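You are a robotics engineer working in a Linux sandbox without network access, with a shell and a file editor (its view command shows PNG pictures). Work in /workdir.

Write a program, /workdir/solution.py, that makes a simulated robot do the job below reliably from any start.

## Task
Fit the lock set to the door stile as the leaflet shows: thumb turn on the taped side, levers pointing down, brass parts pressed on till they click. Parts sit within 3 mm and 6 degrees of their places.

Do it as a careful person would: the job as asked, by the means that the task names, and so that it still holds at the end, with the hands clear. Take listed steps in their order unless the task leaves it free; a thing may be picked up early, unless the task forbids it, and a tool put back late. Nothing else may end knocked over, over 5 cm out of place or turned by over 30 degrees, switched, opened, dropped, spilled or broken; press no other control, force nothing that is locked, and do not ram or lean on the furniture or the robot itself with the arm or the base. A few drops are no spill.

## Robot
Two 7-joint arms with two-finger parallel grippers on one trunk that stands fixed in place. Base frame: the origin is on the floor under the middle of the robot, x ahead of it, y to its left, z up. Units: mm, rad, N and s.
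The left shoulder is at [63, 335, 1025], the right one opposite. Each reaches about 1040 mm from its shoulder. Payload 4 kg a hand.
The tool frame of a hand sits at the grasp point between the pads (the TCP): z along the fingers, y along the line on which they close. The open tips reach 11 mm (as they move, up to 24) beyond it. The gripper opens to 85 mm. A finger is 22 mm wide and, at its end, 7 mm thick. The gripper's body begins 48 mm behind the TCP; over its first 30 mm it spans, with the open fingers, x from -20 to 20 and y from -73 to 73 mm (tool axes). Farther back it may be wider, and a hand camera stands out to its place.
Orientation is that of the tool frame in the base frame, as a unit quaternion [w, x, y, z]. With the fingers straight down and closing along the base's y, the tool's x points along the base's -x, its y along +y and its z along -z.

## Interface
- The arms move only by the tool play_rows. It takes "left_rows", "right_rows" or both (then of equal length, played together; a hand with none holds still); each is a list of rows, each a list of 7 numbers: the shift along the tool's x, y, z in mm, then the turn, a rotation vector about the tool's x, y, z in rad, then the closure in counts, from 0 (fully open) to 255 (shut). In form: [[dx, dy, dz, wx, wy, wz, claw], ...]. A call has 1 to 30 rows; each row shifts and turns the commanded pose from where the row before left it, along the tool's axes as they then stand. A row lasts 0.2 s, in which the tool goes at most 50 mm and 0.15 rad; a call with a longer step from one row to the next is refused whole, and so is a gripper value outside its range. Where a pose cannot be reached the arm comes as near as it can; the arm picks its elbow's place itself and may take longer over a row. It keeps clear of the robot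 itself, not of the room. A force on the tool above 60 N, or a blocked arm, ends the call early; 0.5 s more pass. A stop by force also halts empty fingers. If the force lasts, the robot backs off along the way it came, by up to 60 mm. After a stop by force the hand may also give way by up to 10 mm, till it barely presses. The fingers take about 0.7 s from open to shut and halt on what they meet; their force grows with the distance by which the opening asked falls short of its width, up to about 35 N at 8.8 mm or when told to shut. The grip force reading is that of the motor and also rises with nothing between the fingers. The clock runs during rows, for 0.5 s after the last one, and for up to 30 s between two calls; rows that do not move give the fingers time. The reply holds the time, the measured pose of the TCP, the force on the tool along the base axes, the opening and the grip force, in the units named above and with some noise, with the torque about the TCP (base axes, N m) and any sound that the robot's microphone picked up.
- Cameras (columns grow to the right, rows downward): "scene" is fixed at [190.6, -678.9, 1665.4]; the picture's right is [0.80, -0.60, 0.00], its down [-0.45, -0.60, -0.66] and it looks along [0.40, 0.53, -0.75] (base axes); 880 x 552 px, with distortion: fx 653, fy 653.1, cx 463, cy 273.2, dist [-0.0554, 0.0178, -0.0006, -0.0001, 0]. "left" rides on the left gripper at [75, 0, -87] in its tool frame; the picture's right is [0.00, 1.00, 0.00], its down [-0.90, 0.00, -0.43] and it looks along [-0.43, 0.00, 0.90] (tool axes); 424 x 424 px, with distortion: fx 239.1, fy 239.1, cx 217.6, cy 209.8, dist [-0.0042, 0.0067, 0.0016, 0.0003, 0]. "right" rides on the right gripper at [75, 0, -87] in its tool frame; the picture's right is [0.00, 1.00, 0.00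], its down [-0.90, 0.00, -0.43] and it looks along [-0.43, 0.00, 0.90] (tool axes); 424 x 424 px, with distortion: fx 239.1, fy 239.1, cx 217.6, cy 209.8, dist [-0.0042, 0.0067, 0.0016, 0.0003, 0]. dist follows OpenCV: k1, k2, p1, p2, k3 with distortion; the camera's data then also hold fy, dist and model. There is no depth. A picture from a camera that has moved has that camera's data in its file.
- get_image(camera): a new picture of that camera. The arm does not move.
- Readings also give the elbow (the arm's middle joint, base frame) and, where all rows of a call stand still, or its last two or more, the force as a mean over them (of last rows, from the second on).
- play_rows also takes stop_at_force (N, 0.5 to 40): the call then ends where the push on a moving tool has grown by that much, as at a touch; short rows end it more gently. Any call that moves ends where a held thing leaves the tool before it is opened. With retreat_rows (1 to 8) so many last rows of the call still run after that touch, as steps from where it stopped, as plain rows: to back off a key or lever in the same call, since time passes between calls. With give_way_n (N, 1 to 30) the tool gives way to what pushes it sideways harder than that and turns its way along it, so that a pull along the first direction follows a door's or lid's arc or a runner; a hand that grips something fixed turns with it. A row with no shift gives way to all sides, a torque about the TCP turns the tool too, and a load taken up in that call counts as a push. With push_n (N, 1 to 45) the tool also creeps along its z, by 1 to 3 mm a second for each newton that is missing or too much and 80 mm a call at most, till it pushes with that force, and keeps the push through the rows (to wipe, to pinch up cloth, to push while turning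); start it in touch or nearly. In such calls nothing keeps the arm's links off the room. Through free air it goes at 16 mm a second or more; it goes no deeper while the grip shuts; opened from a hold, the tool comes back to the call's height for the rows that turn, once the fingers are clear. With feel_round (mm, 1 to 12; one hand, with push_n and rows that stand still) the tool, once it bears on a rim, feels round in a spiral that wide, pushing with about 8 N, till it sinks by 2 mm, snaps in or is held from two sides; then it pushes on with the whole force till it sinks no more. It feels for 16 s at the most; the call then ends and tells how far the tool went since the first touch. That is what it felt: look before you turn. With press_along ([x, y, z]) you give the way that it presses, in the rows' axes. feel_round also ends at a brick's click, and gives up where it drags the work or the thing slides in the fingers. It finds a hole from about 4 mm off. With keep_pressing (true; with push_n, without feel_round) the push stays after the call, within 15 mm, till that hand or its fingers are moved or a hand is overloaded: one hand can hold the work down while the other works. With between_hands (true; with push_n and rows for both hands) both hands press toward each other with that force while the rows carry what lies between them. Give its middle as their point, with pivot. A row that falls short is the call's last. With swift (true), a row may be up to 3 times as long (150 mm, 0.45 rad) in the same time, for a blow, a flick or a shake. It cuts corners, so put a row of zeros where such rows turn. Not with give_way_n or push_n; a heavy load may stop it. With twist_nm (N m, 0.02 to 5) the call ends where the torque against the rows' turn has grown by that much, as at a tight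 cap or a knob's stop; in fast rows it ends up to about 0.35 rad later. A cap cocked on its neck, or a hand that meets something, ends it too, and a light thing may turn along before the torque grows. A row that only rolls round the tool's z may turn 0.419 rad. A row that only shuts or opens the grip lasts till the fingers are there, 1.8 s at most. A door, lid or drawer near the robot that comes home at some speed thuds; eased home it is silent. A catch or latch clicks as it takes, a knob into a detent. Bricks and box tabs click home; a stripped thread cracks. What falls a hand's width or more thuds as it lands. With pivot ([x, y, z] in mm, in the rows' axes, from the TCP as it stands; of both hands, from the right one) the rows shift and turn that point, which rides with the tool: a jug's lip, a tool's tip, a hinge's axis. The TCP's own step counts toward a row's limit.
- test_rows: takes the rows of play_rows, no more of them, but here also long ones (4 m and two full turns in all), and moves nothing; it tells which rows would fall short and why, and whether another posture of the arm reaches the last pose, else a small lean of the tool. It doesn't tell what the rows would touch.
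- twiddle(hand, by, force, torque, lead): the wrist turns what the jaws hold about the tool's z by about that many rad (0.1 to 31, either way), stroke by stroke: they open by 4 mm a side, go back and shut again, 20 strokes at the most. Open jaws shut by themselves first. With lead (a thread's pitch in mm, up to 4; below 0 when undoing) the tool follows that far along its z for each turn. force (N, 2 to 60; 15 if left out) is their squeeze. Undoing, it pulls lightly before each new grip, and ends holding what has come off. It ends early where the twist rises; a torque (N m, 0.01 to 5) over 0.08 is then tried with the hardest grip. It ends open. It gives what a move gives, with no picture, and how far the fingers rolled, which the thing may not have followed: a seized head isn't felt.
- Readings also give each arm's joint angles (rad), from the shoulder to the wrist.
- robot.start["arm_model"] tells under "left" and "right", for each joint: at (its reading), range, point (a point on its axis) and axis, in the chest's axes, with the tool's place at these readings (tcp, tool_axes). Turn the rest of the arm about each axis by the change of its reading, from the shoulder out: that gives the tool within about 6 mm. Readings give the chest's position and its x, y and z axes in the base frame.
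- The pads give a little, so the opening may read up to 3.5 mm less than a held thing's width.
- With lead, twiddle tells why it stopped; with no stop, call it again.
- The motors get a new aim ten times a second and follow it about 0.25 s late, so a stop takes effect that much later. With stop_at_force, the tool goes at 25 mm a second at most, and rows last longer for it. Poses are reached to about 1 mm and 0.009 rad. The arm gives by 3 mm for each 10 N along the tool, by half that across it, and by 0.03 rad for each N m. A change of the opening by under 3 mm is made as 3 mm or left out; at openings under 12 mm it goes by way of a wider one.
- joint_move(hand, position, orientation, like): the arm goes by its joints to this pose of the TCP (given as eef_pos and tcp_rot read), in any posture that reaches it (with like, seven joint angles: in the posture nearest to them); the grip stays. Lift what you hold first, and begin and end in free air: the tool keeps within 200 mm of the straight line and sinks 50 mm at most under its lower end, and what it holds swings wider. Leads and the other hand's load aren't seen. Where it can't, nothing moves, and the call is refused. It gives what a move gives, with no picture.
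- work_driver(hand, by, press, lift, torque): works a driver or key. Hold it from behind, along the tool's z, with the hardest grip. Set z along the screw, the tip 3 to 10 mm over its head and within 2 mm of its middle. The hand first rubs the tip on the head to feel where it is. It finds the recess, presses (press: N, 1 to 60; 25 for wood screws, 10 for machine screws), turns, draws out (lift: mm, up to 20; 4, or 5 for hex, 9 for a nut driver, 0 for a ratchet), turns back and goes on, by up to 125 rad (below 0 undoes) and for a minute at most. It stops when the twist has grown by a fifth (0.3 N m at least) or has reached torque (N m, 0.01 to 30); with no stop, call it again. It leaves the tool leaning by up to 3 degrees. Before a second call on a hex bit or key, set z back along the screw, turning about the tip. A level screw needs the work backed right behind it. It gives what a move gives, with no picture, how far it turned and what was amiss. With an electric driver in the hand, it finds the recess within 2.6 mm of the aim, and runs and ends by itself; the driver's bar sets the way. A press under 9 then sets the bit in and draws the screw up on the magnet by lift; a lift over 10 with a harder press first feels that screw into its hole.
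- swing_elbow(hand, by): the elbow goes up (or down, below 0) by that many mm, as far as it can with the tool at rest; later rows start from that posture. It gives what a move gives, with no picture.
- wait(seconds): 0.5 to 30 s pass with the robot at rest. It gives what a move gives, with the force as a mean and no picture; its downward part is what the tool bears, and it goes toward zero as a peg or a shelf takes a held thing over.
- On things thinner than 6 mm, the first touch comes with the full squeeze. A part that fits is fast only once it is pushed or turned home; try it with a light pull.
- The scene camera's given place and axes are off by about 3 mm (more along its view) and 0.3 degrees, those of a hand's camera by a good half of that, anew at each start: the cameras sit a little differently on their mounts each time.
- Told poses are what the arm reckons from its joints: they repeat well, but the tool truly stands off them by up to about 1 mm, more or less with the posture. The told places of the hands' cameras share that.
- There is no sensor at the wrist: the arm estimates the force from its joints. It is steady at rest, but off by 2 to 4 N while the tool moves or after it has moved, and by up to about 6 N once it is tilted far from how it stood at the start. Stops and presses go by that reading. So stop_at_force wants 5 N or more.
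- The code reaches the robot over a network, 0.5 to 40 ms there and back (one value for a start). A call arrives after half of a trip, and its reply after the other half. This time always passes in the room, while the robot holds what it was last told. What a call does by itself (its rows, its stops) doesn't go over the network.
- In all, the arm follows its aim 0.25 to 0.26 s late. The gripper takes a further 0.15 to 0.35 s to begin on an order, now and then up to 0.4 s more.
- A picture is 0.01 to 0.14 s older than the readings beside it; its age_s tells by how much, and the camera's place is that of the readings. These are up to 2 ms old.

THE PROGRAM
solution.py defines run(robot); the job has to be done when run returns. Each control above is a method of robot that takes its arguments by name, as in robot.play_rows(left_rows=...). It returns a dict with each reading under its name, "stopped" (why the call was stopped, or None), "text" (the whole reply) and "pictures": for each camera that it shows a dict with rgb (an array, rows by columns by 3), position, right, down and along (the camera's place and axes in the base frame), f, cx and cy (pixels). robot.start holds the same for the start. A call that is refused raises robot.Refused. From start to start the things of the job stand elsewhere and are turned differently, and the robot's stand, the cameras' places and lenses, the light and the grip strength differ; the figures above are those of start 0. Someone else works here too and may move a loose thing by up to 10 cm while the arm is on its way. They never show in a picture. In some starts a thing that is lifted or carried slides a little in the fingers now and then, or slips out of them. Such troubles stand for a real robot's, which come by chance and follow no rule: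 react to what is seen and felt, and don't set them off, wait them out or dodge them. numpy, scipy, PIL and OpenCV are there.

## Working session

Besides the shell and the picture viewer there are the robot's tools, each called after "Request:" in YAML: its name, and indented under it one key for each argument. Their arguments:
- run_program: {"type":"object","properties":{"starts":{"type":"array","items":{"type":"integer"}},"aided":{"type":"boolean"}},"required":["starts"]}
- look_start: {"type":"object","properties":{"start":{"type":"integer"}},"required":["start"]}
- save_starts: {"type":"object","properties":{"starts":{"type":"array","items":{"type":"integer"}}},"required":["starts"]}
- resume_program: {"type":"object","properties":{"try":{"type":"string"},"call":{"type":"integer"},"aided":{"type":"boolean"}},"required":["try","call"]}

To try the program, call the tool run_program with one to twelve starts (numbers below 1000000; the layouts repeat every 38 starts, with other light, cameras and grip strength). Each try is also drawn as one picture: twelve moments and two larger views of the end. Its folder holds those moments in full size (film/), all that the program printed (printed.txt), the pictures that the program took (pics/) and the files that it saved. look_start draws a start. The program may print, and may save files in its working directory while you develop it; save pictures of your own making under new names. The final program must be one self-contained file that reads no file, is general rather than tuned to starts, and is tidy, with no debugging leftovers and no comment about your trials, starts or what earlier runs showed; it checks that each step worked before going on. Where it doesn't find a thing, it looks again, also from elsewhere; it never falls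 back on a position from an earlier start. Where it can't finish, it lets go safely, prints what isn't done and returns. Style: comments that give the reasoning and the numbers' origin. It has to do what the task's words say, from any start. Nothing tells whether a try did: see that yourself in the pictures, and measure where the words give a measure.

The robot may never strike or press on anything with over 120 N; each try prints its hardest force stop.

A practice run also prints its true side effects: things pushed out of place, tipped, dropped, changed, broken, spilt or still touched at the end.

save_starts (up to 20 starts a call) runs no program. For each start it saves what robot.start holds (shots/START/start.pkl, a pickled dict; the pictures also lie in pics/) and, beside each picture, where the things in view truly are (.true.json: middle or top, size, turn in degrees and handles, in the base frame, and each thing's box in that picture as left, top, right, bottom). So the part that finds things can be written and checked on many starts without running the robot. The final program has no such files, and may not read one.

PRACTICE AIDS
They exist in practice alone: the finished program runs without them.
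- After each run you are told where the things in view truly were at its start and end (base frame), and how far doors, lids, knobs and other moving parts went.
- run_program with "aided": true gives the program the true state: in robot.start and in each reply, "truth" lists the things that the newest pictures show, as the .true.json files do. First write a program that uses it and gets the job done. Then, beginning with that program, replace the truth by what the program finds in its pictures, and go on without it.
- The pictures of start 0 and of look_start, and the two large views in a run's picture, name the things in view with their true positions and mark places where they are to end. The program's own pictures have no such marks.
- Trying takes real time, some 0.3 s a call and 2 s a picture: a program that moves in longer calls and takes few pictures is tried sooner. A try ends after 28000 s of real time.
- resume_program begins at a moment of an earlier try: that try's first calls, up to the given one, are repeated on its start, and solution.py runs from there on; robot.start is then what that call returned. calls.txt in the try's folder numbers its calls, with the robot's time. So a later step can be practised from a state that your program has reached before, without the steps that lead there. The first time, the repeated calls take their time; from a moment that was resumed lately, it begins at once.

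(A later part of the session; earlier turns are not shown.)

Request:
run_program:
  starts: [593,594,595,596,597,598,599,600,601,602,603,604]
  aided: true

```text
start 593: the program ran to its end; ended at 622 s after 193 calls; force stops 0; side effects: none; picture: runs/062_start593/film.png
truly, at the start (base frame, mm): mortise lock middle [682.0, 206.0, 799.0], turned -111.0 degrees; long spindle middle [575.0, -468.0, 764.0], turned -85.0 degrees; short spindle middle [515.0, -472.0, 763.0], turned -85.0 degrees; lock faceplate middle [635.0, -463.0, 761.0], turned 5.0 degrees; lever rose middle [571.0, -9.0, 745.0], turned -92.0 degrees; lever rose middle [391.0, -155.0, 745.0], turned -140.0 degrees; red indicator middle [466.0, 337.0, 750.0], turned -24.0 degrees; thumb turn middle [625.0, -201.0, 758.0], turned 43.0 degrees; door lever middle [418.0, 117.0, 749.0], turned -162.0 degrees; door lever middle [448.0, -334.0, 749.0], turned -173.0 degrees
truly, at the end (base frame, mm): mortise lock middle [571.0, -100.0, 887.0], turned -90.0 degrees; long spindle middle [575.0, -468.0, 764.0], turned -85.0 degrees; short spindle middle [515.0, -472.0, 763.0], turned -85.0 degrees; lock faceplate middle [635.0, -463.0, 761.0], turned 5.0 degrees; lever rose middle [571.0, -9.0, 745.0], turned -92.0 degrees; lever rose middle [391.0, -155.0, 745.0], turned -140.0 degrees; red indicator middle [466.0, 337.0, 750.0], turned -24.0 degrees; thumb turn middle [625.0, -201.0, 758.0], turned 43.0 degrees; door lever middle [418.0, 117.0, 749.0], turned -162.0 degrees; door lever middle [448.0, -334.0, 749.0], turned -173.0 degrees
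[41] lock: it was dropped on purpose
[60] lock: it isn't where it was seen
[82] lock: it isn't where it was seen
[88] lock: no hand can get at it
[94] lock: it isn't where it was seen
[127] lock: it isn't where it was seen
[192] FAILED lock 
[192] Stopped: cannot go on
[193] Not done: lock, long spindle, short spindle, faceplate, indicator, thumb turn, right rose, left rose, right lever, left lever
time 622.1 calls 193 cpu 281

start 594: the program ran to its end; ended at 553 s after 161 calls; force stops 0; side effects: none; picture: runs/062_start594/film.png
truly, at the start (base frame, mm): mortise lock middle [737.0, 208.0, 799.0], turned -129.0 degrees; long spindle middle [649.0, -435.0, 764.0], turned -79.0 degrees; short spindle middle [590.0, -447.0, 763.0], turned -79.0 degrees; lock faceplate middle [708.0, -424.0, 761.0], turned 11.0 degrees; lever rose middle [583.0, 71.0, 745.0], turned -126.0 degrees; lever rose middle [760.0, -214.0, 745.0], turned -135.0 degrees; red indicator middle [560.0, 324.0, 750.0], turned 109.0 degrees; thumb turn middle [473.0, -446.0, 758.0], turned 81.0 degrees; door lever middle [576.0, 208.0, 749.0], turned 163.0 degrees; door lever middle [492.0, -269.0, 749.0], turned 179.0 degrees
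truly, at the end (base frame, mm): mortise lock middle [678.0, 222.0, 774.0], turned -132.0 degrees; long spindle middle [649.0, -435.0, 764.0], turned -79.0 degrees; short spindle middle [590.0, -447.0, 763.0], turned -79.0 degrees; lock faceplate middle [708.0, -424.0, 761.0], turned 11.0 degrees; lever rose middle [583.0, 71.0, 745.0], turned -126.0 degrees; lever rose middle [760.0, -214.0, 745.0], turned -135.0 degrees; red indicator middle [560.0, 324.0, 750.0], turned 109.0 degrees; thumb turn middle [473.0, -446.0, 758.0], turned 81.0 degrees; door lever middle [569.0, 209.0, 749.0], turned 161.0 degrees; door lever middle [492.0, -269.0, 749.0], turned 179.0 degrees
[26] lock: it was dropped on purpose
[46] lock: no hand can get at it
[56] lock: it isn't where it was seen
[59] lock: no hand can get at it
[104] lock: it isn't where it was seen
[108] lock: no hand can get at it
[114] lock: it isn't where it was seen
[147] lock: it isn't where it was seen
[160] FAILED lock 
[160] Stopped: cannot go on
[161] Not done: lock, long spindle, short spindle, faceplate, indicator, thumb turn, right rose, left rose, right lever, left lever
time 553.1 calls 161 cpu 282

start 595: the program ran to its end; ended at 614 s after 181 calls; force stops 0; side effects: none; picture: runs/062_start595/film.png
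truly, at the start (base frame, mm): mortise lock middle [556.0, 271.0, 799.0], turned -109.0 degrees; long spindle middle [483.0, -435.0, 764.0], turned -74.0 degrees; short spindle middle [426.0, -452.0, 763.0], turned -74.0 degrees; lock faceplate middle [541.0, -418.0, 761.0], turned 16.0 degrees; lever rose middle [362.0, 257.0, 745.0], turned -136.0 degrees; lever rose middle [604.0, -198.0, 745.0], turned 145.0 degrees; red indicator middle [651.0, 129.0, 750.0], turned -168.0 degrees; thumb turn middle [510.0, -135.0, 758.0], turned -104.0 degrees; door lever middle [477.0, 71.0, 749.0], turned -175.0 degrees; door lever middle [378.0, -241.0, 749.0], turned 159.0 degrees; lock holder middle [556.0, 271.0, 760.0], turned -109.0 degrees
truly, at the end (base frame, mm): mortise lock middle [563.0, 202.0, 767.0], turned -112.0 degrees; long spindle middle [483.0, -435.0, 764.0], turned -74.0 degrees; short spindle middle [426.0, -452.0, 763.0], turned -74.0 degrees; lock faceplate middle [541.0, -418.0, 761.0], turned 16.0 degrees; lever rose middle [362.0, 257.0, 745.0], turned -136.0 degrees; lever rose middle [604.0, -198.0, 745.0], turned 145.0 degrees; red indicator middle [698.0, 120.0, 750.0], turned -172.0 degrees; thumb turn middle [510.0, -135.0, 758.0], turned -104.0 degrees; door lever middle [477.0, 71.0, 749.0], turned -175.0 degrees; door lever middle [378.0, -241.0, 749.0], turned 159.0 degrees; parts rest middle [488.0, -433.0, 750.0], turned -74.0 degrees; lock holder middle [557.0, 279.0, 760.0], turned -110.0 degrees
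[26] lock: it was dropped on purpose
[33] lock: no hand can get at it
[41] lock: it isn't where it was seen
[50] lock: it isn't where it was seen
[87] lock: no hand can get at it
[105] lock: it isn't where it was seen
[127] lock: it isn't where it was seen
[130] lock: no hand can get at it
[159] lock: it isn't where it was seen
[180] FAILED lock 
[180] Stopped: cannot go on
[181] Not done: lock, long spindle, short spindle, faceplate, indicator, thumb turn, right rose, left rose, right lever, left lever
time 613.7 calls 181 cpu 310

start 596: the program ran to its end; ended at 1666 s after 873 calls; force stops 0; side effects: none; picture: runs/062_start596/film.png
truly, at the start (base frame, mm): mortise lock middle [512.0, 274.0, 799.0], turned -70.0 degrees; long spindle middle [529.0, -392.0, 764.0], turned -121.0 degrees; short spindle middle [478.0, -362.0, 763.0], turned -121.0 degrees; lock faceplate middle [581.0, -423.0, 761.0], turned -31.0 degrees; lever rose middle [446.0, -69.0, 745.0], turned -110.0 degrees; lever rose middle [652.0, -222.0, 745.0], turned -80.0 degrees; red indicator middle [403.0, 59.0, 750.0], turned 6.0 degrees; thumb turn middle [660.0, -140.0, 758.0], turned 132.0 degrees; door lever middle [557.0, 70.0, 749.0], turned 157.0 degrees; door lever middle [470.0, -219.0, 749.0], turned -177.0 degrees
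truly, at the end (base frame, mm): mortise lock middle [620.0, -50.0, 887.0], turned -90.0 degrees; long spindle middle [581.0, -50.0, 863.0], turned 90.0 degrees; lock faceplate middle [677.0, -199.0, 741.0], turned 45.0 degrees; lever rose middle [581.0, -23.0, 863.0], turned -180.0 degrees; lever rose middle [587.0, -114.0, 765.0], turned 0.0 degrees; red indicator middle [659.0, -17.0, 863.0], turned 0.0 degrees; thumb turn middle [659.0, -90.0, 863.0], turned 159.0 degrees; door lever middle [557.0, 70.0, 749.0], turned 157.0 degrees; door lever middle [470.0, -219.0, 749.0], turned -177.0 degrees; lock holder middle [512.0, 274.0, 760.0], turned -70.0 degrees; parts rest middle [534.0, -395.0, 750.0], turned -121.0 degrees
[88] short spindle: it was dropped on purpose
[256] faceplate: it was dropped on purpose
[266] faceplate: no hand can get at it
[313] faceplate: no hand can get at it
[360] faceplate: no hand can get at it
[407] faceplate: no hand can get at it
[454] faceplate: no hand can get at it
[503] FAILED faceplate 
[678] right rose: it was dropped on purpose
[758] right rose: it wasn't found
[759] FAILED right rose the right rose couldn't be fitted
[780] left rose: it was dropped on purpose
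[873] The lock set is fitted.
time 1665.8 calls 873 cpu 345

start 597: the program ran to its end; ended at 1225 s after 708 calls; force stops 0; side effects: none; picture: runs/062_start597/film.png
truly, at the start (base frame, mm): mortise lock middle [554.0, 425.0, 799.0], turned -88.0 degrees; long spindle middle [605.0, -405.0, 764.0], turned -95.0 degrees; short spindle middle [545.0, -401.0, 763.0], turned -95.0 degrees; lock faceplate middle [665.0, -410.0, 761.0], turned -5.0 degrees; lever rose middle [351.0, 154.0, 745.0], turned 165.0 degrees; lever rose middle [393.0, -262.0, 745.0], turned 159.0 degrees; red indicator middle [411.0, 259.0, 750.0], turned 52.0 degrees; thumb turn middle [547.0, -152.0, 758.0], turned -20.0 degrees; door lever middle [459.0, 150.0, 749.0], turned -168.0 degrees; door lever middle [578.0, -255.0, 749.0], turned -179.0 degrees; lock holder middle [554.0, 425.0, 760.0], turned -88.0 degrees
truly, at the end (base frame, mm): mortise lock middle [570.0, 0.0, 887.0], turned -90.0 degrees; long spindle middle [531.0, -1.0, 863.0], turned 90.0 degrees; lock faceplate middle [570.0, 0.0, 919.0], turned -90.0 degrees; lever rose middle [531.0, 27.0, 863.0], turned 0.0 degrees; lever rose middle [531.0, -27.0, 863.0], turned 0.0 degrees; red indicator middle [609.0, 33.0, 863.0], turned 0.0 degrees; thumb turn middle [609.0, -41.0, 863.0], turned 178.0 degrees; door lever middle [459.0, 150.0, 749.0], turned -168.0 degrees; door lever middle [578.0, -255.0, 749.0], turned -179.0 degrees; lock holder middle [554.0, 424.0, 760.0], turned -88.0 degrees
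[33] lock: it was dropped on purpose
[168] long spindle: it was dropped on purpose
[175] long spindle: no hand can get at it
[178] long spindle: no hand can get at it
[181] long spindle: no hand can get at it
[531] right rose: it was dropped on purpose
[604] right rose: it slipped out of the fingers
[708] The lock set is fitted.
time 1224.9 calls 708 cpu 143

start 598: the program ran to its end; ended at 678 s after 294 calls; force stops 0; side effects: none; picture: runs/062_start598/film.png
truly, at the start (base frame, mm): mortise lock middle [501.0, 251.0, 799.0], turned -83.0 degrees; long spindle middle [492.0, -480.0, 764.0], turned -108.0 degrees; short spindle middle [435.0, -462.0, 763.0], turned -108.0 degrees; lock faceplate middle [549.0, -499.0, 761.0], turned -18.0 degrees; lever rose middle [490.0, 121.0, 745.0], turned -110.0 degrees; lever rose middle [681.0, -244.0, 745.0], turned 101.0 degrees; red indicator middle [453.0, -73.0, 750.0], turned 131.0 degrees; thumb turn middle [453.0, -285.0, 758.0], turned 160.0 degrees; door lever middle [644.0, 7.0, 749.0], turned 145.0 degrees; door lever middle [564.0, -254.0, 749.0], turned -169.0 degrees; lock holder middle [501.0, 251.0, 760.0], turned -83.0 degrees
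truly, at the end (base frame, mm): mortise lock middle [585.0, 190.0, 750.0], turned -59.0 degrees; long spindle middle [492.0, -480.0, 764.0], turned -108.0 degrees; short spindle middle [435.0, -462.0, 763.0], turned -108.0 degrees; lock faceplate middle [549.0, -499.0, 761.0], turned -18.0 degrees; lever rose middle [491.0, 121.0, 745.0], turned -111.0 degrees; lever rose middle [681.0, -244.0, 745.0], turned 101.0 degrees; red indicator middle [453.0, -73.0, 750.0], turned 131.0 degrees; thumb turn middle [453.0, -285.0, 758.0], turned 160.0 degrees; door lever middle [644.0, 3.0, 749.0], turned 149.0 degrees; door lever middle [564.0, -254.0, 749.0], turned -169.0 degrees; parts rest middle [496.0, -482.0, 750.0], turned -108.0 degrees
[26] lock: it was dropped on purpose
[36] lock: no hand can get at it
[98] lock: the fingers shut to 0 mm, not to 10
[122] lock: the fingers shut to 0 mm, not to 10
[175] lock: the taking hand met something
[189] lock: the taking hand met something
[265] lock: the fingers shut to 0 mm, not to 10
[282] lock: the fingers shut to 0 mm, not to 10
[289] lock: it slipped out of the fingers
[293] FAILED lock 
[293] Stopped: cannot go on
[294] Not done: lock, long spindle, short spindle, faceplate, indicator, thumb turn, right rose, left rose, right lever, left lever
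time 678.5 calls 294 cpu 144

start 599: the program ran to its end; ended at 1423 s after 718 calls; force stops 0; side effects: none; picture: runs/062_start599/film.png
truly, at the start (base frame, mm): mortise lock middle [669.0, 472.0, 799.0], turned -120.0 degrees; long spindle middle [495.0, -341.0, 764.0], turned -76.0 degrees; short spindle middle [436.0, -355.0, 763.0], turned -76.0 degrees; lock faceplate middle [553.0, -326.0, 761.0], turned 14.0 degrees; lever rose middle [693.0, 155.0, 745.0], turned -158.0 degrees; lever rose middle [598.0, -50.0, 745.0], turned -170.0 degrees; red indicator middle [610.0, 325.0, 750.0], turned -22.0 degrees; thumb turn middle [526.0, -31.0, 758.0], turned -115.0 degrees; door lever middle [481.0, 192.0, 749.0], turned -158.0 degrees; door lever middle [418.0, -98.0, 749.0], turned 148.0 degrees; lock holder middle [669.0, 472.0, 760.0], turned -120.0 degrees
truly, at the end (base frame, mm): mortise lock middle [571.0, 51.0, 887.0], turned -90.0 degrees; long spindle middle [531.0, 50.0, 863.0], turned 90.0 degrees; lock faceplate middle [603.0, -57.0, 751.0], turned -77.0 degrees; lever rose middle [531.0, 77.0, 863.0], turned 0.0 degrees; lever rose middle [598.0, -50.0, 745.0], turned -171.0 degrees; red indicator middle [609.0, 83.0, 863.0], turned -180.0 degrees; thumb turn middle [609.0, 10.0, 863.0], turned -3.0 degrees; door lever middle [481.0, 192.0, 749.0], turned -158.0 degrees; door lever middle [418.0, -98.0, 749.0], turned 148.0 degrees; parts rest middle [499.0, -339.0, 750.0], turned -76.0 degrees
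[91] long spindle: it was dropped on purpose
[250] faceplate: it was dropped on purpose
[263] faceplate: no hand can get at it
[308] faceplate: no hand can get at it
[344] faceplate: no hand can get at it
[399] faceplate: no hand can get at it
[445] FAILED faceplate 
[577] right rose: it isn't where it was seen
[645] right rose: it wasn't found
[646] FAILED right rose the right rose couldn't be fitted
[717] The lock set is fitted.
time 1423.1 calls 717 cpu 273

start 600: the program ran to its end; ended at 1538 s after 857 calls; force stops 0; side effects: none; picture: runs/062_start600/film.png
truly, at the start (base frame, mm): mortise lock middle [589.0, 364.0, 799.0], turned -128.0 degrees; long spindle middle [429.0, -418.0, 764.0], turned -100.0 degrees; short spindle middle [370.0, -408.0, 763.0], turned -100.0 degrees; lock faceplate middle [488.0, -429.0, 761.0], turned -10.0 degrees; lever rose middle [601.0, 187.0, 745.0], turned -150.0 degrees; lever rose middle [382.0, -120.0, 745.0], turned 123.0 degrees; red indicator middle [451.0, 117.0, 750.0], turned -28.0 degrees; thumb turn middle [538.0, -102.0, 758.0], turned -10.0 degrees; door lever middle [612.0, 77.0, 749.0], turned -172.0 degrees; door lever middle [572.0, -177.0, 749.0], turned 172.0 degrees
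truly, at the end (base frame, mm): mortise lock middle [570.0, -50.0, 887.0], turned -90.0 degrees; long spindle middle [531.0, -49.0, 863.0], turned -90.0 degrees; lock faceplate middle [570.0, -50.0, 920.0], turned -90.0 degrees; lever rose middle [531.0, -23.0, 863.0], turned -180.0 degrees; lever rose middle [531.0, -77.0, 863.0], turned -180.0 degrees; red indicator middle [609.0, -17.0, 863.0], turned -180.0 degrees; thumb turn middle [609.0, -91.0, 863.0], turned -166.0 degrees; door lever middle [612.0, 77.0, 749.0], turned -172.0 degrees; door lever middle [572.0, -177.0, 749.0], turned 172.0 degrees; parts rest middle [434.0, -419.0, 750.0], turned -100.0 degrees; lock holder middle [590.0, 365.0, 760.0], turned -128.0 degrees
[83] long spindle: it was dropped on purpose
[264] faceplate: it was dropped on purpose
[336] faceplate: it wasn't found
[336] FAILED faceplate the faceplate couldn't be fitted
[363] indicator: it was dropped on purpose
[375] indicator: it isn't where it was seen
[385] indicator: it isn't where it was seen
[395] indicator: it isn't where it was seen
[573] thumb turn: it was dropped on purpose
[662] right rose: it was dropped on purpose
[855] The lock set is fitted.
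time 1537.6 calls 855 cpu 233

start 601: the program ran to its end; ended at 1102 s after 674 calls; force stops 0; side effects: none; picture: runs/062_start601/film.png
truly, at the start (base frame, mm): mortise lock middle [542.0, 406.0, 799.0], turned -82.0 degrees; long spindle middle [554.0, -298.0, 764.0], turned -70.0 degrees; short spindle middle [497.0, -319.0, 763.0], turned -70.0 degrees; lock faceplate middle [610.0, -277.0, 761.0], turned 20.0 degrees; lever rose middle [450.0, 260.0, 745.0], turned -31.0 degrees; lever rose middle [601.0, -51.0, 745.0], turned 16.0 degrees; red indicator middle [766.0, 315.0, 750.0], turned -90.0 degrees; thumb turn middle [401.0, 19.0, 758.0], turned -27.0 degrees; door lever middle [610.0, 220.0, 749.0], turned -148.0 degrees; door lever middle [533.0, -136.0, 749.0], turned 178.0 degrees; lock holder middle [542.0, 406.0, 760.0], turned -82.0 degrees; parts rest middle [558.0, -296.0, 750.0], turned -70.0 degrees
truly, at the end (base frame, mm): mortise lock middle [570.0, 100.0, 887.0], turned -90.0 degrees; long spindle middle [531.0, 101.0, 863.0], turned 89.0 degrees; lock faceplate middle [570.0, 100.0, 919.0], turned -90.0 degrees; lever rose middle [419.0, 206.0, 745.0], turned 60.0 degrees; lever rose middle [531.0, 73.0, 863.0], turned 0.0 degrees; red indicator middle [609.0, 133.0, 863.0], turned 0.0 degrees; thumb turn middle [609.0, 59.0, 863.0], turned 3.0 degrees; door lever middle [610.0, 220.0, 749.0], turned -148.0 degrees; door lever middle [533.0, -136.0, 749.0], turned 177.0 degrees; lock holder middle [542.0, 406.0, 760.0], turned -82.0 degrees
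[78] long spindle: it was dropped on purpose
[388] thumb turn: it was dropped on purpose
[552] left rose: it isn't where it was seen
[585] left rose: it was dropped on purpose
[608] left rose: it slipped out of the fingers
[648] left rose: it has slid too far in the fingers
[654] left rose: the left arm can't reach [531. 225. 858.]
[656] left rose: the left arm can't reach [531. 225. 858.]
[658] left rose: the left arm can't reach [531. 225. 858.]
[660] left rose: the left arm can't reach [531. 225. 858.]
[662] left rose: the left arm can't reach [531. 225. 858.]
[664] left rose: the left arm can't reach [531. 225. 858.]
[673] FAILED left rose the left rose couldn't be fitted
[674] The lock set is fitted.
time 1102.0 calls 674 cpu 123

start 602: the program ran to its end; ended at 2188 s after 931 calls; force stops 0; side effects: none; picture: runs/062_start602/film.png
truly, at the start (base frame, mm): mortise lock middle [683.0, 410.0, 799.0], turned -69.0 degrees; long spindle middle [614.0, -368.0, 764.0], turned -111.0 degrees; short spindle middle [558.0, -347.0, 763.0], turned -111.0 degrees; lock faceplate middle [670.0, -389.0, 761.0], turned -21.0 degrees; lever rose middle [458.0, 324.0, 745.0], turned 8.0 degrees; lever rose middle [796.0, 189.0, 745.0], turned -81.0 degrees; red indicator middle [572.0, 155.0, 750.0], turned -60.0 degrees; thumb turn middle [758.0, -89.0, 758.0], turned -12.0 degrees; door lever middle [583.0, 256.0, 749.0], turned -179.0 degrees; door lever middle [610.0, -85.0, 749.0], turned 157.0 degrees
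truly, at the end (base frame, mm): mortise lock middle [620.0, 50.0, 887.0], turned -90.0 degrees; long spindle middle [581.0, 49.0, 863.0], turned 90.0 degrees; short spindle middle [659.0, 52.0, 863.0], turned 90.0 degrees; lock faceplate middle [666.0, -76.0, 762.0], turned -94.0 degrees; lever rose middle [458.0, 324.0, 745.0], turned 8.0 degrees; lever rose middle [796.0, 189.0, 745.0], turned -81.0 degrees; red indicator middle [458.0, 57.0, 750.0], turned 114.0 degrees; thumb turn middle [760.0, -89.0, 758.0], turned -12.0 degrees; door lever middle [583.0, 256.0, 749.0], turned -179.0 degrees; door lever middle [608.0, -87.0, 749.0], turned 161.0 degrees
[40] lock: it was dropped on purpose
[179] long spindle: it was dropped on purpose
[288] faceplate: it was dropped on purpose
[298] faceplate: no hand can get at it
[353] faceplate: it isn't where it was seen
[408] faceplate: it isn't where it was seen
[462] faceplate: it isn't where it was seen
[512] FAILED faceplate 
[575] indicator: it was dropped on purpose
[594] indicator: it isn't where it was seen
[604] indicator: it isn't where it was seen
[610] indicator: it isn't where it was seen
[690] indicator: it isn't where it was seen
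[707] indicator: it isn't where it was seen
[719] indicator: it isn't where it was seen
[727] FAILED indicator 
[731] thumb turn: it isn't where it was seen
[787] thumb turn: it isn't where it was seen
[833] thumb turn: it isn't where it was seen
[889] thumb turn: no hand can get at it
[929] FAILED thumb turn 
[931] The lock set is fitted.
time 2188.5 calls 931 cpu 580

start 603: the program ran to its end; ended at 637 s after 319 calls; force stops 0; side effects: none; picture: runs/062_start603/film.png
truly, at the start (base frame, mm): mortise lock middle [678.0, 201.0, 799.0], turned -68.0 degrees; long spindle middle [528.0, -430.0, 764.0], turned -99.0 degrees; short spindle middle [469.0, -421.0, 763.0], turned -99.0 degrees; lock faceplate middle [588.0, -439.0, 761.0], turned -9.0 degrees; lever rose middle [523.0, 276.0, 745.0], turned -48.0 degrees; lever rose middle [630.0, -272.0, 745.0], turned 95.0 degrees; red indicator middle [631.0, -11.0, 750.0], turned 90.0 degrees; thumb turn middle [430.0, -132.0, 758.0], turned 80.0 degrees; door lever middle [505.0, 136.0, 749.0], turned 177.0 degrees; door lever middle [527.0, -257.0, 749.0], turned 174.0 degrees; lock holder middle [678.0, 201.0, 760.0], turned -68.0 degrees
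truly, at the end (base frame, mm): mortise lock middle [492.0, 45.0, 750.0], turned 131.0 degrees; long spindle middle [528.0, -430.0, 764.0], turned -99.0 degrees; short spindle middle [469.0, -421.0, 763.0], turned -99.0 degrees; lock faceplate middle [588.0, -439.0, 761.0], turned -9.0 degrees; lever rose middle [519.0, 285.0, 745.0], turned -52.0 degrees; lever rose middle [630.0, -272.0, 745.0], turned 95.0 degrees; red indicator middle [645.0, -8.0, 750.0], turned 53.0 degrees; thumb turn middle [430.0, -132.0, 758.0], turned 80.0 degrees; door lever middle [449.0, 157.0, 749.0], turned 138.0 degrees; door lever middle [527.0, -257.0, 749.0], turned 174.0 degrees; parts rest middle [533.0, -430.0, 750.0], turned -99.0 degrees
[34] lock: it was dropped on purpose
[152] lock: the fingers shut to 0 mm, not to 10
[208] lock: the fingers shut to 0 mm, not to 10
[232] lock: the fingers shut to 0 mm, not to 10
[287] lock: the fingers shut to 0 mm, not to 10
[309] lock: the fingers shut to 0 mm, not to 10
[315] lock: it slipped out of the fingers
[318] FAILED lock 
[318] Stopped: cannot go on
[319] Not done: lock, long spindle, short spindle, faceplate, indicator, thumb turn, right rose, left rose, right lever, left lever
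time 637.4 calls 319 cpu 143

start 604: the program ran to its end; ended at 1288 s after 777 calls; force stops 0; side effects: none; picture: runs/062_start604/film.png
truly, at the start (base frame, mm): mortise lock middle [640.0, 435.0, 799.0], turned -79.0 degrees; long spindle middle [609.0, -389.0, 764.0], turned -99.0 degrees; short spindle middle [550.0, -379.0, 763.0], turned -99.0 degrees; lock faceplate middle [668.0, -399.0, 761.0], turned -9.0 degrees; lever rose middle [701.0, 250.0, 745.0], turned 78.0 degrees; lever rose middle [401.0, -118.0, 745.0], turned -41.0 degrees; red indicator middle [647.0, 118.0, 750.0], turned 115.0 degrees; thumb turn middle [385.0, -199.0, 758.0], turned 57.0 degrees; door lever middle [520.0, 261.0, 749.0], turned 148.0 degrees; door lever middle [540.0, -161.0, 749.0], turned -178.0 degrees
truly, at the end (base frame, mm): mortise lock middle [570.0, 1.0, 887.0], turned -90.0 degrees; long spindle middle [531.0, 0.0, 863.0], turned 90.0 degrees; lock faceplate middle [570.0, 1.0, 919.0], turned -90.0 degrees; lever rose middle [531.0, 27.0, 863.0], turned -180.0 degrees; red indicator middle [609.0, 33.0, 863.0], turned 0.0 degrees; door lever middle [520.0, 261.0, 749.0], turned 148.0 degrees; door lever middle [540.0, -161.0, 749.0], turned -178.0 degrees
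[26] lock: it was dropped on purpose
[264] faceplate: it was dropped on purpose
[409] thumb turn: it was dropped on purpose
[443] thumb turn: the fingers shut to 1 mm, not to 40
[453] thumb turn: it isn't where it was seen
[575] right rose: it was dropped on purpose
[680] left rose: it was dropped on purpose
[777] The lock set is fitted.
time 1287.8 calls 777 cpu 161
```

```bash
cd /workdir; ls; wc -l src/*.py
```

```text
__pycache__
pics
runs
shots
solution.py
src
src_bak10
src_bak11
src_bak13
src_bak8
src_bak9
start0
w
    96 src/a_geom.py
   274 src/c_vision.py
   135 src/d_models.py
   559 src/e_arm.py
   224 src/f_find.py
   198 src/g_parts.py
   217 src/h_bench.py
   180 src/i_plan.py
   104 src/i_watch.py
   446 src/j_job.py
  2433 total
```

```bash
cd /workdir; cat src/j_job.py
```

```text
# ---------------------------------------------------------------------------
# The job.
# ---------------------------------------------------------------------------

LEFT, RIGHT = 1, -1  # the faces of the stile


class Step:
    """A part's place in the stile's frame, its number in the leaflet and the spindle that it goes over."""

    def __init__(self, number, title, place, over=None):
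        self.number, self.title, self.place, self.over = number, title, place, over
        self.side = int(np.sign(round(place[1, 3])))
        self.kind = title.removeprefix("left ").removeprefix("right ")


def make_steps(taped):
    """The lock's forend lies under the 3 mm faceplate, a lever on its 10 mm rose."""
    return [Step(2, "lock", shift(z=-3)),
            Step(3, "long spindle", seat(RIGHT, LEVER_X) @ shift(z=-HALF_THICK)),
            Step(3, "short spindle", seat(RIGHT, TURN_X) @ shift(z=-HALF_THICK)),
            Step(4, "faceplate", np.eye(4)),
            Step(5, "indicator", seat(-taped, TURN_X), "short spindle"),
            Step(6, "thumb turn", seat(taped, TURN_X), "short spindle"),
            Step(7, "right rose", seat(RIGHT, LEVER_X), "long spindle"),
            Step(7, "left rose", seat(LEFT, LEVER_X), "long spindle"),
            Step(8, "right lever", seat(RIGHT, LEVER_X) @ shift(z=10), "long spindle"),
            Step(8, "left lever", seat(LEFT, LEVER_X) @ shift(z=10), "long spindle")]


class Job:
    def __init__(self, robot):
        self.rig = Rig(robot)
        self.bench = Bench(self.rig)
        self.parts = {}  # by step

    # -- holding --

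    def grasp(self, part, arm, grip, at):
        """Shut the fingers on a part that is `at` a pose."""
        arm.open_to(0)
        arm.rest()
        if not arm.holds(grip.width) and (grip.reach is grip.T or arm.width < grip.width):
            raise Trouble(f"the fingers shut to {arm.width:.0f} mm, not to {grip.width:.0f}")
        # The pads centre the part and square it up; only its place along them is as it was seen.
        off = inv(arm.at) @ at @ grip.T
        part.arm, part.grip = arm, grip
        self.note_hold(part, shift(off[0, 3], 0, off[2, 3]) @ turn(Y, rotvec(off)[1]) @ inv(grip.T))

    def note_hold(self, part, held):
        part.held, part.arm.load = held, placed(held, part.kind.balls)

    def check_hold(self, part):
        if not part.arm.holds(part.grip.width):
            raise Trouble("it slipped out of the fingers")

    def let_go(self, arm, width):
        arm.open_to(width + LEEWAY)
        arm.load = np.zeros((0, 4))
        arm.withdraw()

    # -- from the bench to a hand --

    def pick(self, part, planner):
        """Take a part up, unless a closer look shows that it no longer lies as planned for."""
        plan = planner.pick(part.at)
        if plan is None:
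            self.bench.refute(part)
            raise Trouble("no hand can get at it")
        _, arm, grip, T = plan
        part.failures.append((arm, grip))
        arm.other.park()
        arm.withdraw()
        arm.open_to(OPEN)
        arm.travel(T @ shift(z=-HOVER), approach(T, NEAR, 0))
        for distance in (NEAR, 0):
            view = arm.look()
            self.bench.refresh(view, part, anew=distance > 0)
            if part.at is None:
                self.bench.refute(part)
                raise Trouble("it isn't where it was seen")
            if distance and part.disturbed and len(part.failures) > 1 and "spindle" in part.kind.name:
                self.bench.gauge(part, [view] + arm.look_aside())
            planned = T
            T = min((part.at @ like @ grip.reach for like in part.kind.turns), key=lambda pose_: gap(pose_, planned)[1])
            length, angle = gap(T, planned)
            # Moved by more than a small correction, it may need another grip or arm.
            if length > 25 or angle > 0.4 or np.isinf(planner.way_down(arm, T, grip)):
                return
            arm.open_to(grip.width + LEEWAY)
            arm.glide(T @ shift(z=-NEAR))
        if part.kind.name == "rose" and part.disturbed:
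            lie, = part.kind.falls if is_hollow(view, part.spot) else part.kind.lies
            if lie is not part.lie:
                self.bench.lay(part, lie, part.spot)
                return
        part.doubted = False
        if arm.creep(T, 8) and arm.creep(T, 8) and gap(arm.at, T)[0] > 2.5:
            raise Trouble("the fingers met something")
        arm.settle(T, 0.8)
        part.doubted = True
        self.grasp(part, arm, grip, T @ inv(grip.T))
        part.doubted = False
        part.failures.pop()
        part.refuted.clear()
        self.bench.forget(part)
        *_, aside, up, arm.haven = planner.way_out(arm)
        if gap(arm.aimed, aside)[0] > 10:
            arm.glide(shift(z=3) @ arm.aimed)
            arm.glide(aside, step=8)
        arm.glide(up, step=10)
        arm.withdraw()
        self.check_hold(part)

    def hand_over(self, part, meeting):
        """Pass a part to the other hand; the giver lets go only once the taker's opening shows a hold."""
        _, tool, like, grip = meeting
        giver, taker, width = part.arm, part.arm.other, part.grip.width
        part.misses += 1
        taker.park()
        giver.travel(tool, approach(tool, 70))
        T = giver.at @ part.held @ like @ grip.T
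        taker.open_to(OPEN)
        taker.travel(T @ shift(z=-80), [T])
        self.check_hold(part)
        # The taker goes by what its own camera sees, as the two arms disagree by up to 2 mm.
        at = held_pose(part, taker.look(), giver.at, (2, 2, 2, 1.5, 1.5, 1.5), []) @ like
        taker.open_to(grip.width + LEEWAY)
        taker.glide(at @ grip.T @ shift(z=-50))
        if taker.creep(at @ grip.T, 8) and taker.creep(at @ grip.T, 8):
            raise Trouble("the taking hand met something")
        taker.settle(at @ grip.T, 0.8)
        self.grasp(part, taker, grip, at)
        part.misses, giver.haven, taker.haven = 0, tool @ shift(z=-70), taker.aimed
        self.let_go(giver, width)
        giver.park()

    def set_down(self, part, planner):
        """Lay a held part on the bench, to take it again another way."""
        arm, grip = part.arm, part.grip
        lie, spot, T = planner.relay(arm, grip)
        arm.other.park()
        arm.travel(T @ shift(z=-HOVER), approach(T, NEAR, 0))
        T = T @ inv(grip.T) @ inv(part.held)
        arm.glide(shift(z=25) @ T)
        if arm.creep(shift(z=-1) @ T):
            arm.creep(shift(z=-1) @ T)
        part.arm, part.misses, part.disturbed = None, 0, True
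        self.bench.lay(part, lie, spot)
        self.let_go(arm, grip.width)

    # -- from the hand to its place --

    def touch(self, part, frame, beyond, ways=None):
        """Creep with the finger tips up to a part at `frame` (stile's frame), and `beyond`.

        Returns the arm and the way that it goes.
        """
        arm, button = touch_pose(self.bench, part, frame, ways or part.kind.buttons)
        route = [self.bench.stile @ frame @ shift(z=z) @ button.T for z in (80, 0)]
        arm.withdraw()
        arm.open_to(OPEN)
        if not len(arm.other.load):
            arm.make_way(route)
        arm.travel(route[0], route[1:])
        T, way = stile_in(self.bench, [arm.look()]) @ frame @ button.T, -(self.bench.stile @ frame)[:3, 2]
        arm.open_to(button.width)
        arm.settle(pose(-(part.kind.short + 12) * way) @ T, 0.8)
        arm.tare()
        if not (arm.creep(pose(beyond * way) @ T, 10) and arm.creep(pose(beyond * way) @ T, 10)) and beyond <= 0:
            arm.settle(pose(beyond * way) @ T, 0.5)
        return arm, way

    def back_up(self, spindle, arm):
        """Hold finger tips at a spindle's end, since a light touch slides it through the lock."""
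        self.touch(spindle, spindle.place if works_on(arm, spindle.place) else spindle.place @ UPSIDE_DOWN, beyond=-0.3)

    def press_home(self, part, arm, way):
        """Push till it clicks, which the parts do at 15 to 30 N."""
        for force in (24, 38):
            if "snap" not in self.rig.heard:
                arm.push(way, force)
        part.clicked |= "snap" in self.rig.heard

    def line_up(self, part, goal):
        """Hold a part just before its place; returns that place as the holding arm sees it."""
        arm, kind, stile = part.arm, part.kind, self.bench.stile

        def tool(height):
            return stile @ goal @ shift(z=height) @ inv(part.held)

        def look():
            view = arm.look()
            view.screens.append((kind.model, arm.at @ part.held))
            self.check_hold(part)
            return view

        route = [tool(height) for height in (kind.entry + STAND_OFF, kind.entry, kind.short)]
        arm.other.park()
        arm.travel(shift(y=arm.side * kind.peek) @ route[0], route[1:])
        views = [look()]
        arm.haven = route[0]
        arm.glide(route[0])
        watch(self.bench, arm.other, part, route[1] @ part.held, lambda way: abs(way @ route[1][:3, 1]), route[1:])
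        for height in (kind.entry + STAND_OFF, kind.entry):
            arm.glide(tool(height))
            views.append(look())
            stile, across = stile_in(self.bench, views), arm.other.look()
            # The stile is in both hands' pictures, and ties the one to the other.
            seen = stile_in(self.bench, [across], [hand_screen(arm), (kind.model, arm.at @ part.held)])
            hand = seen @ inv(stile) @ arm.at
            self.note_hold(part, inv(hand) @ held_pose(part, across, hand, (1.5, 0.25, 1.5, 0.1, 2, 0.1), [(STILE, seen)]))
        return stile @ goal

    def feed(self, part, place, height):
        """Slide a lined-up part in as far as a height over its place, feeling round where it meets a rim."""
        arm, reached, feels, post = part.arm, np.inf, 0, part.arm.other.aimed
        arm.settle(place @ shift(z=part.kind.entry) @ inv(part.held))
        arm.tare()
        self.rig.heard.clear()
        for _ in range(10):
            arm.creep(part.brought(place, height or -3))
            if part.off(place)[2] < height + 4:
                return
            # A second stop at one place is a rim, and not the wandering force reading.  A hand that
            # backs the spindle gives way by 2 mm at each stop; that is no headway, and is taken back.
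            if part.off(place)[2] > reached - 3:
                feels += 1
                if feels > 3 or np.linalg.norm(part.off(place)[:2]) > 5:
                    break
                given = gap(arm.other.aimed, post)[0]
                if given > 1:
                    arm.glide(pose(given * place[:3, 2]) @ arm.aimed)
                    arm.other.glide(post, step=2)
                arm.rub(-place[:3, 2], 8, feel_round=3)
                # Feeling round leans the hand by up to 7 degrees; that is undone about the mouth.
                mouth = place @ shift(z=part.kind.mouth)
                lean = rotvec(inv(mouth) @ arm.at @ part.held) * (1, 1, 0)
                arm.glide(mouth @ turn(-lean) @ inv(mouth) @ arm.aimed, step=6)
            reached = part.off(place)[2]
        if part.off(place)[2] > height + 4:
            raise Trouble("it doesn't go in")

    def centre_spindle(self, lever, place):
        """Draw the long spindle back from the bottom of the first lever's socket, 4 mm off its place.

        The second lever jams on it when canted by 9 degrees, and so drags it; canted about a point
        between socket and pads, it puts no side load on it.  Pushed 6 mm aside (about 8 N), the
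        lever brakes it in the lock instead, and slides in again without it.
        """
        arm, pivot = lever.arm, lever.held @ shift(z=24)
        cants = [pivot @ turn(X, angle * DEG) @ inv(pivot) for angle in (9, -9)]
        cant = min(cants, key=lambda cant: arm.strain([arm.aimed @ cant]))
        arm.glide(arm.aimed @ cant, step=12)
        arm.rest()
        drawn = lever.off(place)[2] + 5.5  # about 1.5 mm are lost to play, and to drag on the way back
        for _ in range(4):
            if abs(lever.off(place)[2] - drawn) > 0.7:
                arm.glide(lever.brought(place, drawn), step=2)
                arm.rest()
        arm.glide(arm.aimed @ inv(cant), step=12)
        arm.glide(pose(6 * place[:3, 1]) @ arm.aimed, step=3)
        arm.glide(lever.brought(place, 2), step=2)

    def insert(self, part, step, goal):
        """Bring a held part to its place and let go of it there."""
        arm, kind = part.arm, part.kind
        place = self.line_up(part, goal)
        way = -place[:3, 2]
        part.misses += 1
        # After a slide the fingers may stand further forward; what they can't push in is pressed later.
        short = next((h for h in kind.short + np.arange(5) if self.rig.room.gap(placed(
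            self.bench.stile @ goal @ shift(z=h) @ inv(part.held), hand_balls(part.grip.width)), skip=[part]) > -1), None)
        if short is None:
            raise Trouble("it has slid too far in the fingers")
        # A spindle needs no backing once the part on its far end is on; a rose leaves that end open.
        capped = any(other.over == step.over and other.side != step.side and other.kind != "rose" and self.parts[other].done
                     for other in self.parts)
        if step.over and not capped:
            self.back_up(self.bench.all(step.over)[0], arm.other)
        post = arm.other.aimed
        if step.kind == "lever" and capped:
            self.feed(part, place, 3)
            self.centre_spindle(part, place)
        else:
            self.feed(part, place, short)
        if short:
            arm.glide(part.brought(place, short))
        elif kind.clicks:
            self.press_home(part, arm, way)
        else:
            arm.push(way, 10)
        if step.kind == "lever" and not capped:
            # The second lever may or may not shove the spindle to the socket's bottom; this makes it certain.
            arm.other.creep(pose(-6 * way) @ post, 10)
        part.pressed, part.misses = not short, 0
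        self.bench.fix(part, goal)
        self.let_go(arm, part.grip.width)
        part.clicked |= "snap" in self.rig.heard

    def secure(self, part):
        """See whether a part is at its place; if not quite, push it the rest of the way with the finger tips."""
        out = stands_out(self.bench, part) if part.pressed or part.clicked else 0
        silent = part.kind.clicks and not part.clicked
        # The task allows 3 mm, and the view is good to 1 mm; one that doesn't yield to more pushes is home.
        if part.pressed and abs(out) < 2 + 0.4 * min(part.misses, 3) and not (silent and part.misses < 4):
            part.done = True
            return
        if part.misses > 4:
            raise Trouble("it doesn't go home")
        part.misses += 1
        self.rig.heard.clear()
        if silent and part.pressed and part.kind.name == "faceplate":
            # With half a millimetre of room a side, it may rest on the recess's rim: nudge it from both sides.
            # Of the circle, 6 mm take a finger to its edge and 2 mm are lost to friction.
            arm, way = self.touch(part, part.place, 5, ASTRIDE)
            arm.rub(way, 7, circling=9.5)
        # A spindle that has gone in too far is pushed back from its other end.
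        overshot = out < -2 and "spindle" in part.kind.name
        arm, way = self.touch(part, part.place @ UPSIDE_DOWN if overshot else part.place, beyond=3 if part.kind.clicks else 0)
        if part.kind.clicks:
            self.press_home(part, arm, way)
        if part.kind.clicks and not part.clicked:
            # It rests on a rim, off which circling tips may drag it.
            arm.rub(way, 10, circling=2.5)
            self.press_home(part, arm, way)
        part.pressed = True
        arm.withdraw()
        part.clicked |= "snap" in self.rig.heard

    # -- steps --

    def share_out(self):
        """Of two like parts, each is taken on its own side, so that it needn't be carried high over the stile."""
        def leftward(part):
            return 0 if part.at is None else (part.at - self.bench.stile)[1, 3]

        for step in make_steps(self.bench.taped):
            spare = [part for part in self.bench.all(step.kind) if part not in self.parts.values()]
            self.parts[step] = max(spare, key=lambda part: step.side * leftward(part))

    def next_step(self):
        """In the leaflet's order; within one of its numbers, first the part that lies nearest the stile,
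        before the other one is in the way."""
        def order(step):
            at = self.parts[step].at
            return step.number, 0 if at is None else np.linalg.norm((at - self.bench.stile)[:2, 3])
        return min((step for step, part in self.parts.items() if not part.done), key=order, default=None)

    def advance(self, part, step, planner):
        """Do the next thing that the part needs."""
        if part.place is not None:
            self.secure(part)
        elif part.arm is None and part.at is None:
            self.bench.find(part)
        elif part.arm is None:
            self.pick(part, planner)
        elif part.misses > 1 or "pop" in self.rig.sounds:
            self.set_down(part, planner)
        elif (part.arm, part.grip) in planner.finals:
            self.insert(part, step, planner.way_in(part.arm, part.grip)[1])
        elif planner.meeting(part.arm, part.grip):
            self.hand_over(part, planner.meeting(part.arm, part.grip))
        else:
            self.set_down(part, planner)

    def recover(self, part, step):
        """After trouble: note whether the part is still held, and get the hands into free air."""
        if part.arm is not None:
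            arm = part.arm
            arm.load = np.zeros((0, 4))
            for _ in range(2):  # the robot may cut the first rest short, to report the same slip again
                arm.rest()
            if arm.holds(part.grip.width):
                self.note_hold(part, part.held)
            else:
                at = inv(self.bench.stile) @ arm.at @ part.held
                part.arm, part.last, part.disturbed, part.misses = None, arm.at[:3, 3], True, 0
                # What slips on its way in may stay there; only the lock falls far enough into its place to thud.
                if gap(at, step.place)[0] < part.kind.entry and (step.kind == "lock" or "thud" not in self.rig.heard):
                    self.bench.fix(part, min((step.place @ like for like in part.kind.turns), key=lambda T: gap(T, at)[1]))
        for arm in self.rig.arms:
            if arm is part.arm:
                arm.withdraw()
            else:
                self.let_go(arm, arm.width if arm.claw == 255 else arm.width - LEEWAY)

    def mind_pops(self, spindle):
        """A pop is a brass part coming loose: all that can have done so at that spindle are to be seen to again."""
        if "pop" in self.rig.sounds:
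            levers = [step.side for step, part in self.parts.items() if step.kind == "lever" and part.place is not None]
            for step, part in self.parts.items():
                if spindle and step.over == spindle and not (step.kind == "rose" and step.side in levers):
                    part.pressed, part.done, part.misses = False, False, 0
        self.rig.sounds.clear()

    def do(self, step):
        """Work at a step till it is done; ten troubles, or a part that is nowhere to be seen, end the job."""
        part = self.parts[step]
        planner, troubles = Planner(self.bench, part, step.place), []
        for _ in range(40):
            try:
                self.advance(part, step, planner)
            except Lost:
                self.bench.unfix(part)
            except Trouble as trouble:
                troubles.append(str(trouble))
                print(f"{step.title}: {trouble}")
                try:
                    self.recover(part, step)
                except Trouble:  # the part may slip out on the way back, too
                    self.recover(part, step)
            if part.done or (part.arm is None and "pop" in self.rig.sounds):
                return
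            if len(troubles) > 9 or "it wasn't found" in troubles:
                break
        if part.arm is not None:
            self.set_down(part, planner)
        raise Trouble(f"the {step.title} couldn't be fitted")

    def finish(self):
        """Take the hands out of the way."""
        for arm in self.rig.arms:
            try:
                arm.park()
            except Trouble as trouble:
                print(trouble)


def run(robot):
    job = Job(robot)
    try:
        job.bench.survey()
        job.share_out()
        for _ in range(2 * len(job.parts)):  # a step comes up again if its part has come loose
            step = job.next_step()
            if step:
                job.do(step)
                job.mind_pops(step.over)
    except Trouble as trouble:
        print(f"Stopped: {trouble}")
    job.finish()
    undone = [step.title for step, part in job.parts.items() if not part.done] if job.parts else ["all steps"]
    undone += [f"{step.title} (no click was heard)" for step, part in job.parts.items()
               if part.done and part.kind.clicks and not part.clicked]
    print("Not done: " + ", ".join(undone) if undone else "The lock set is fitted.")
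```

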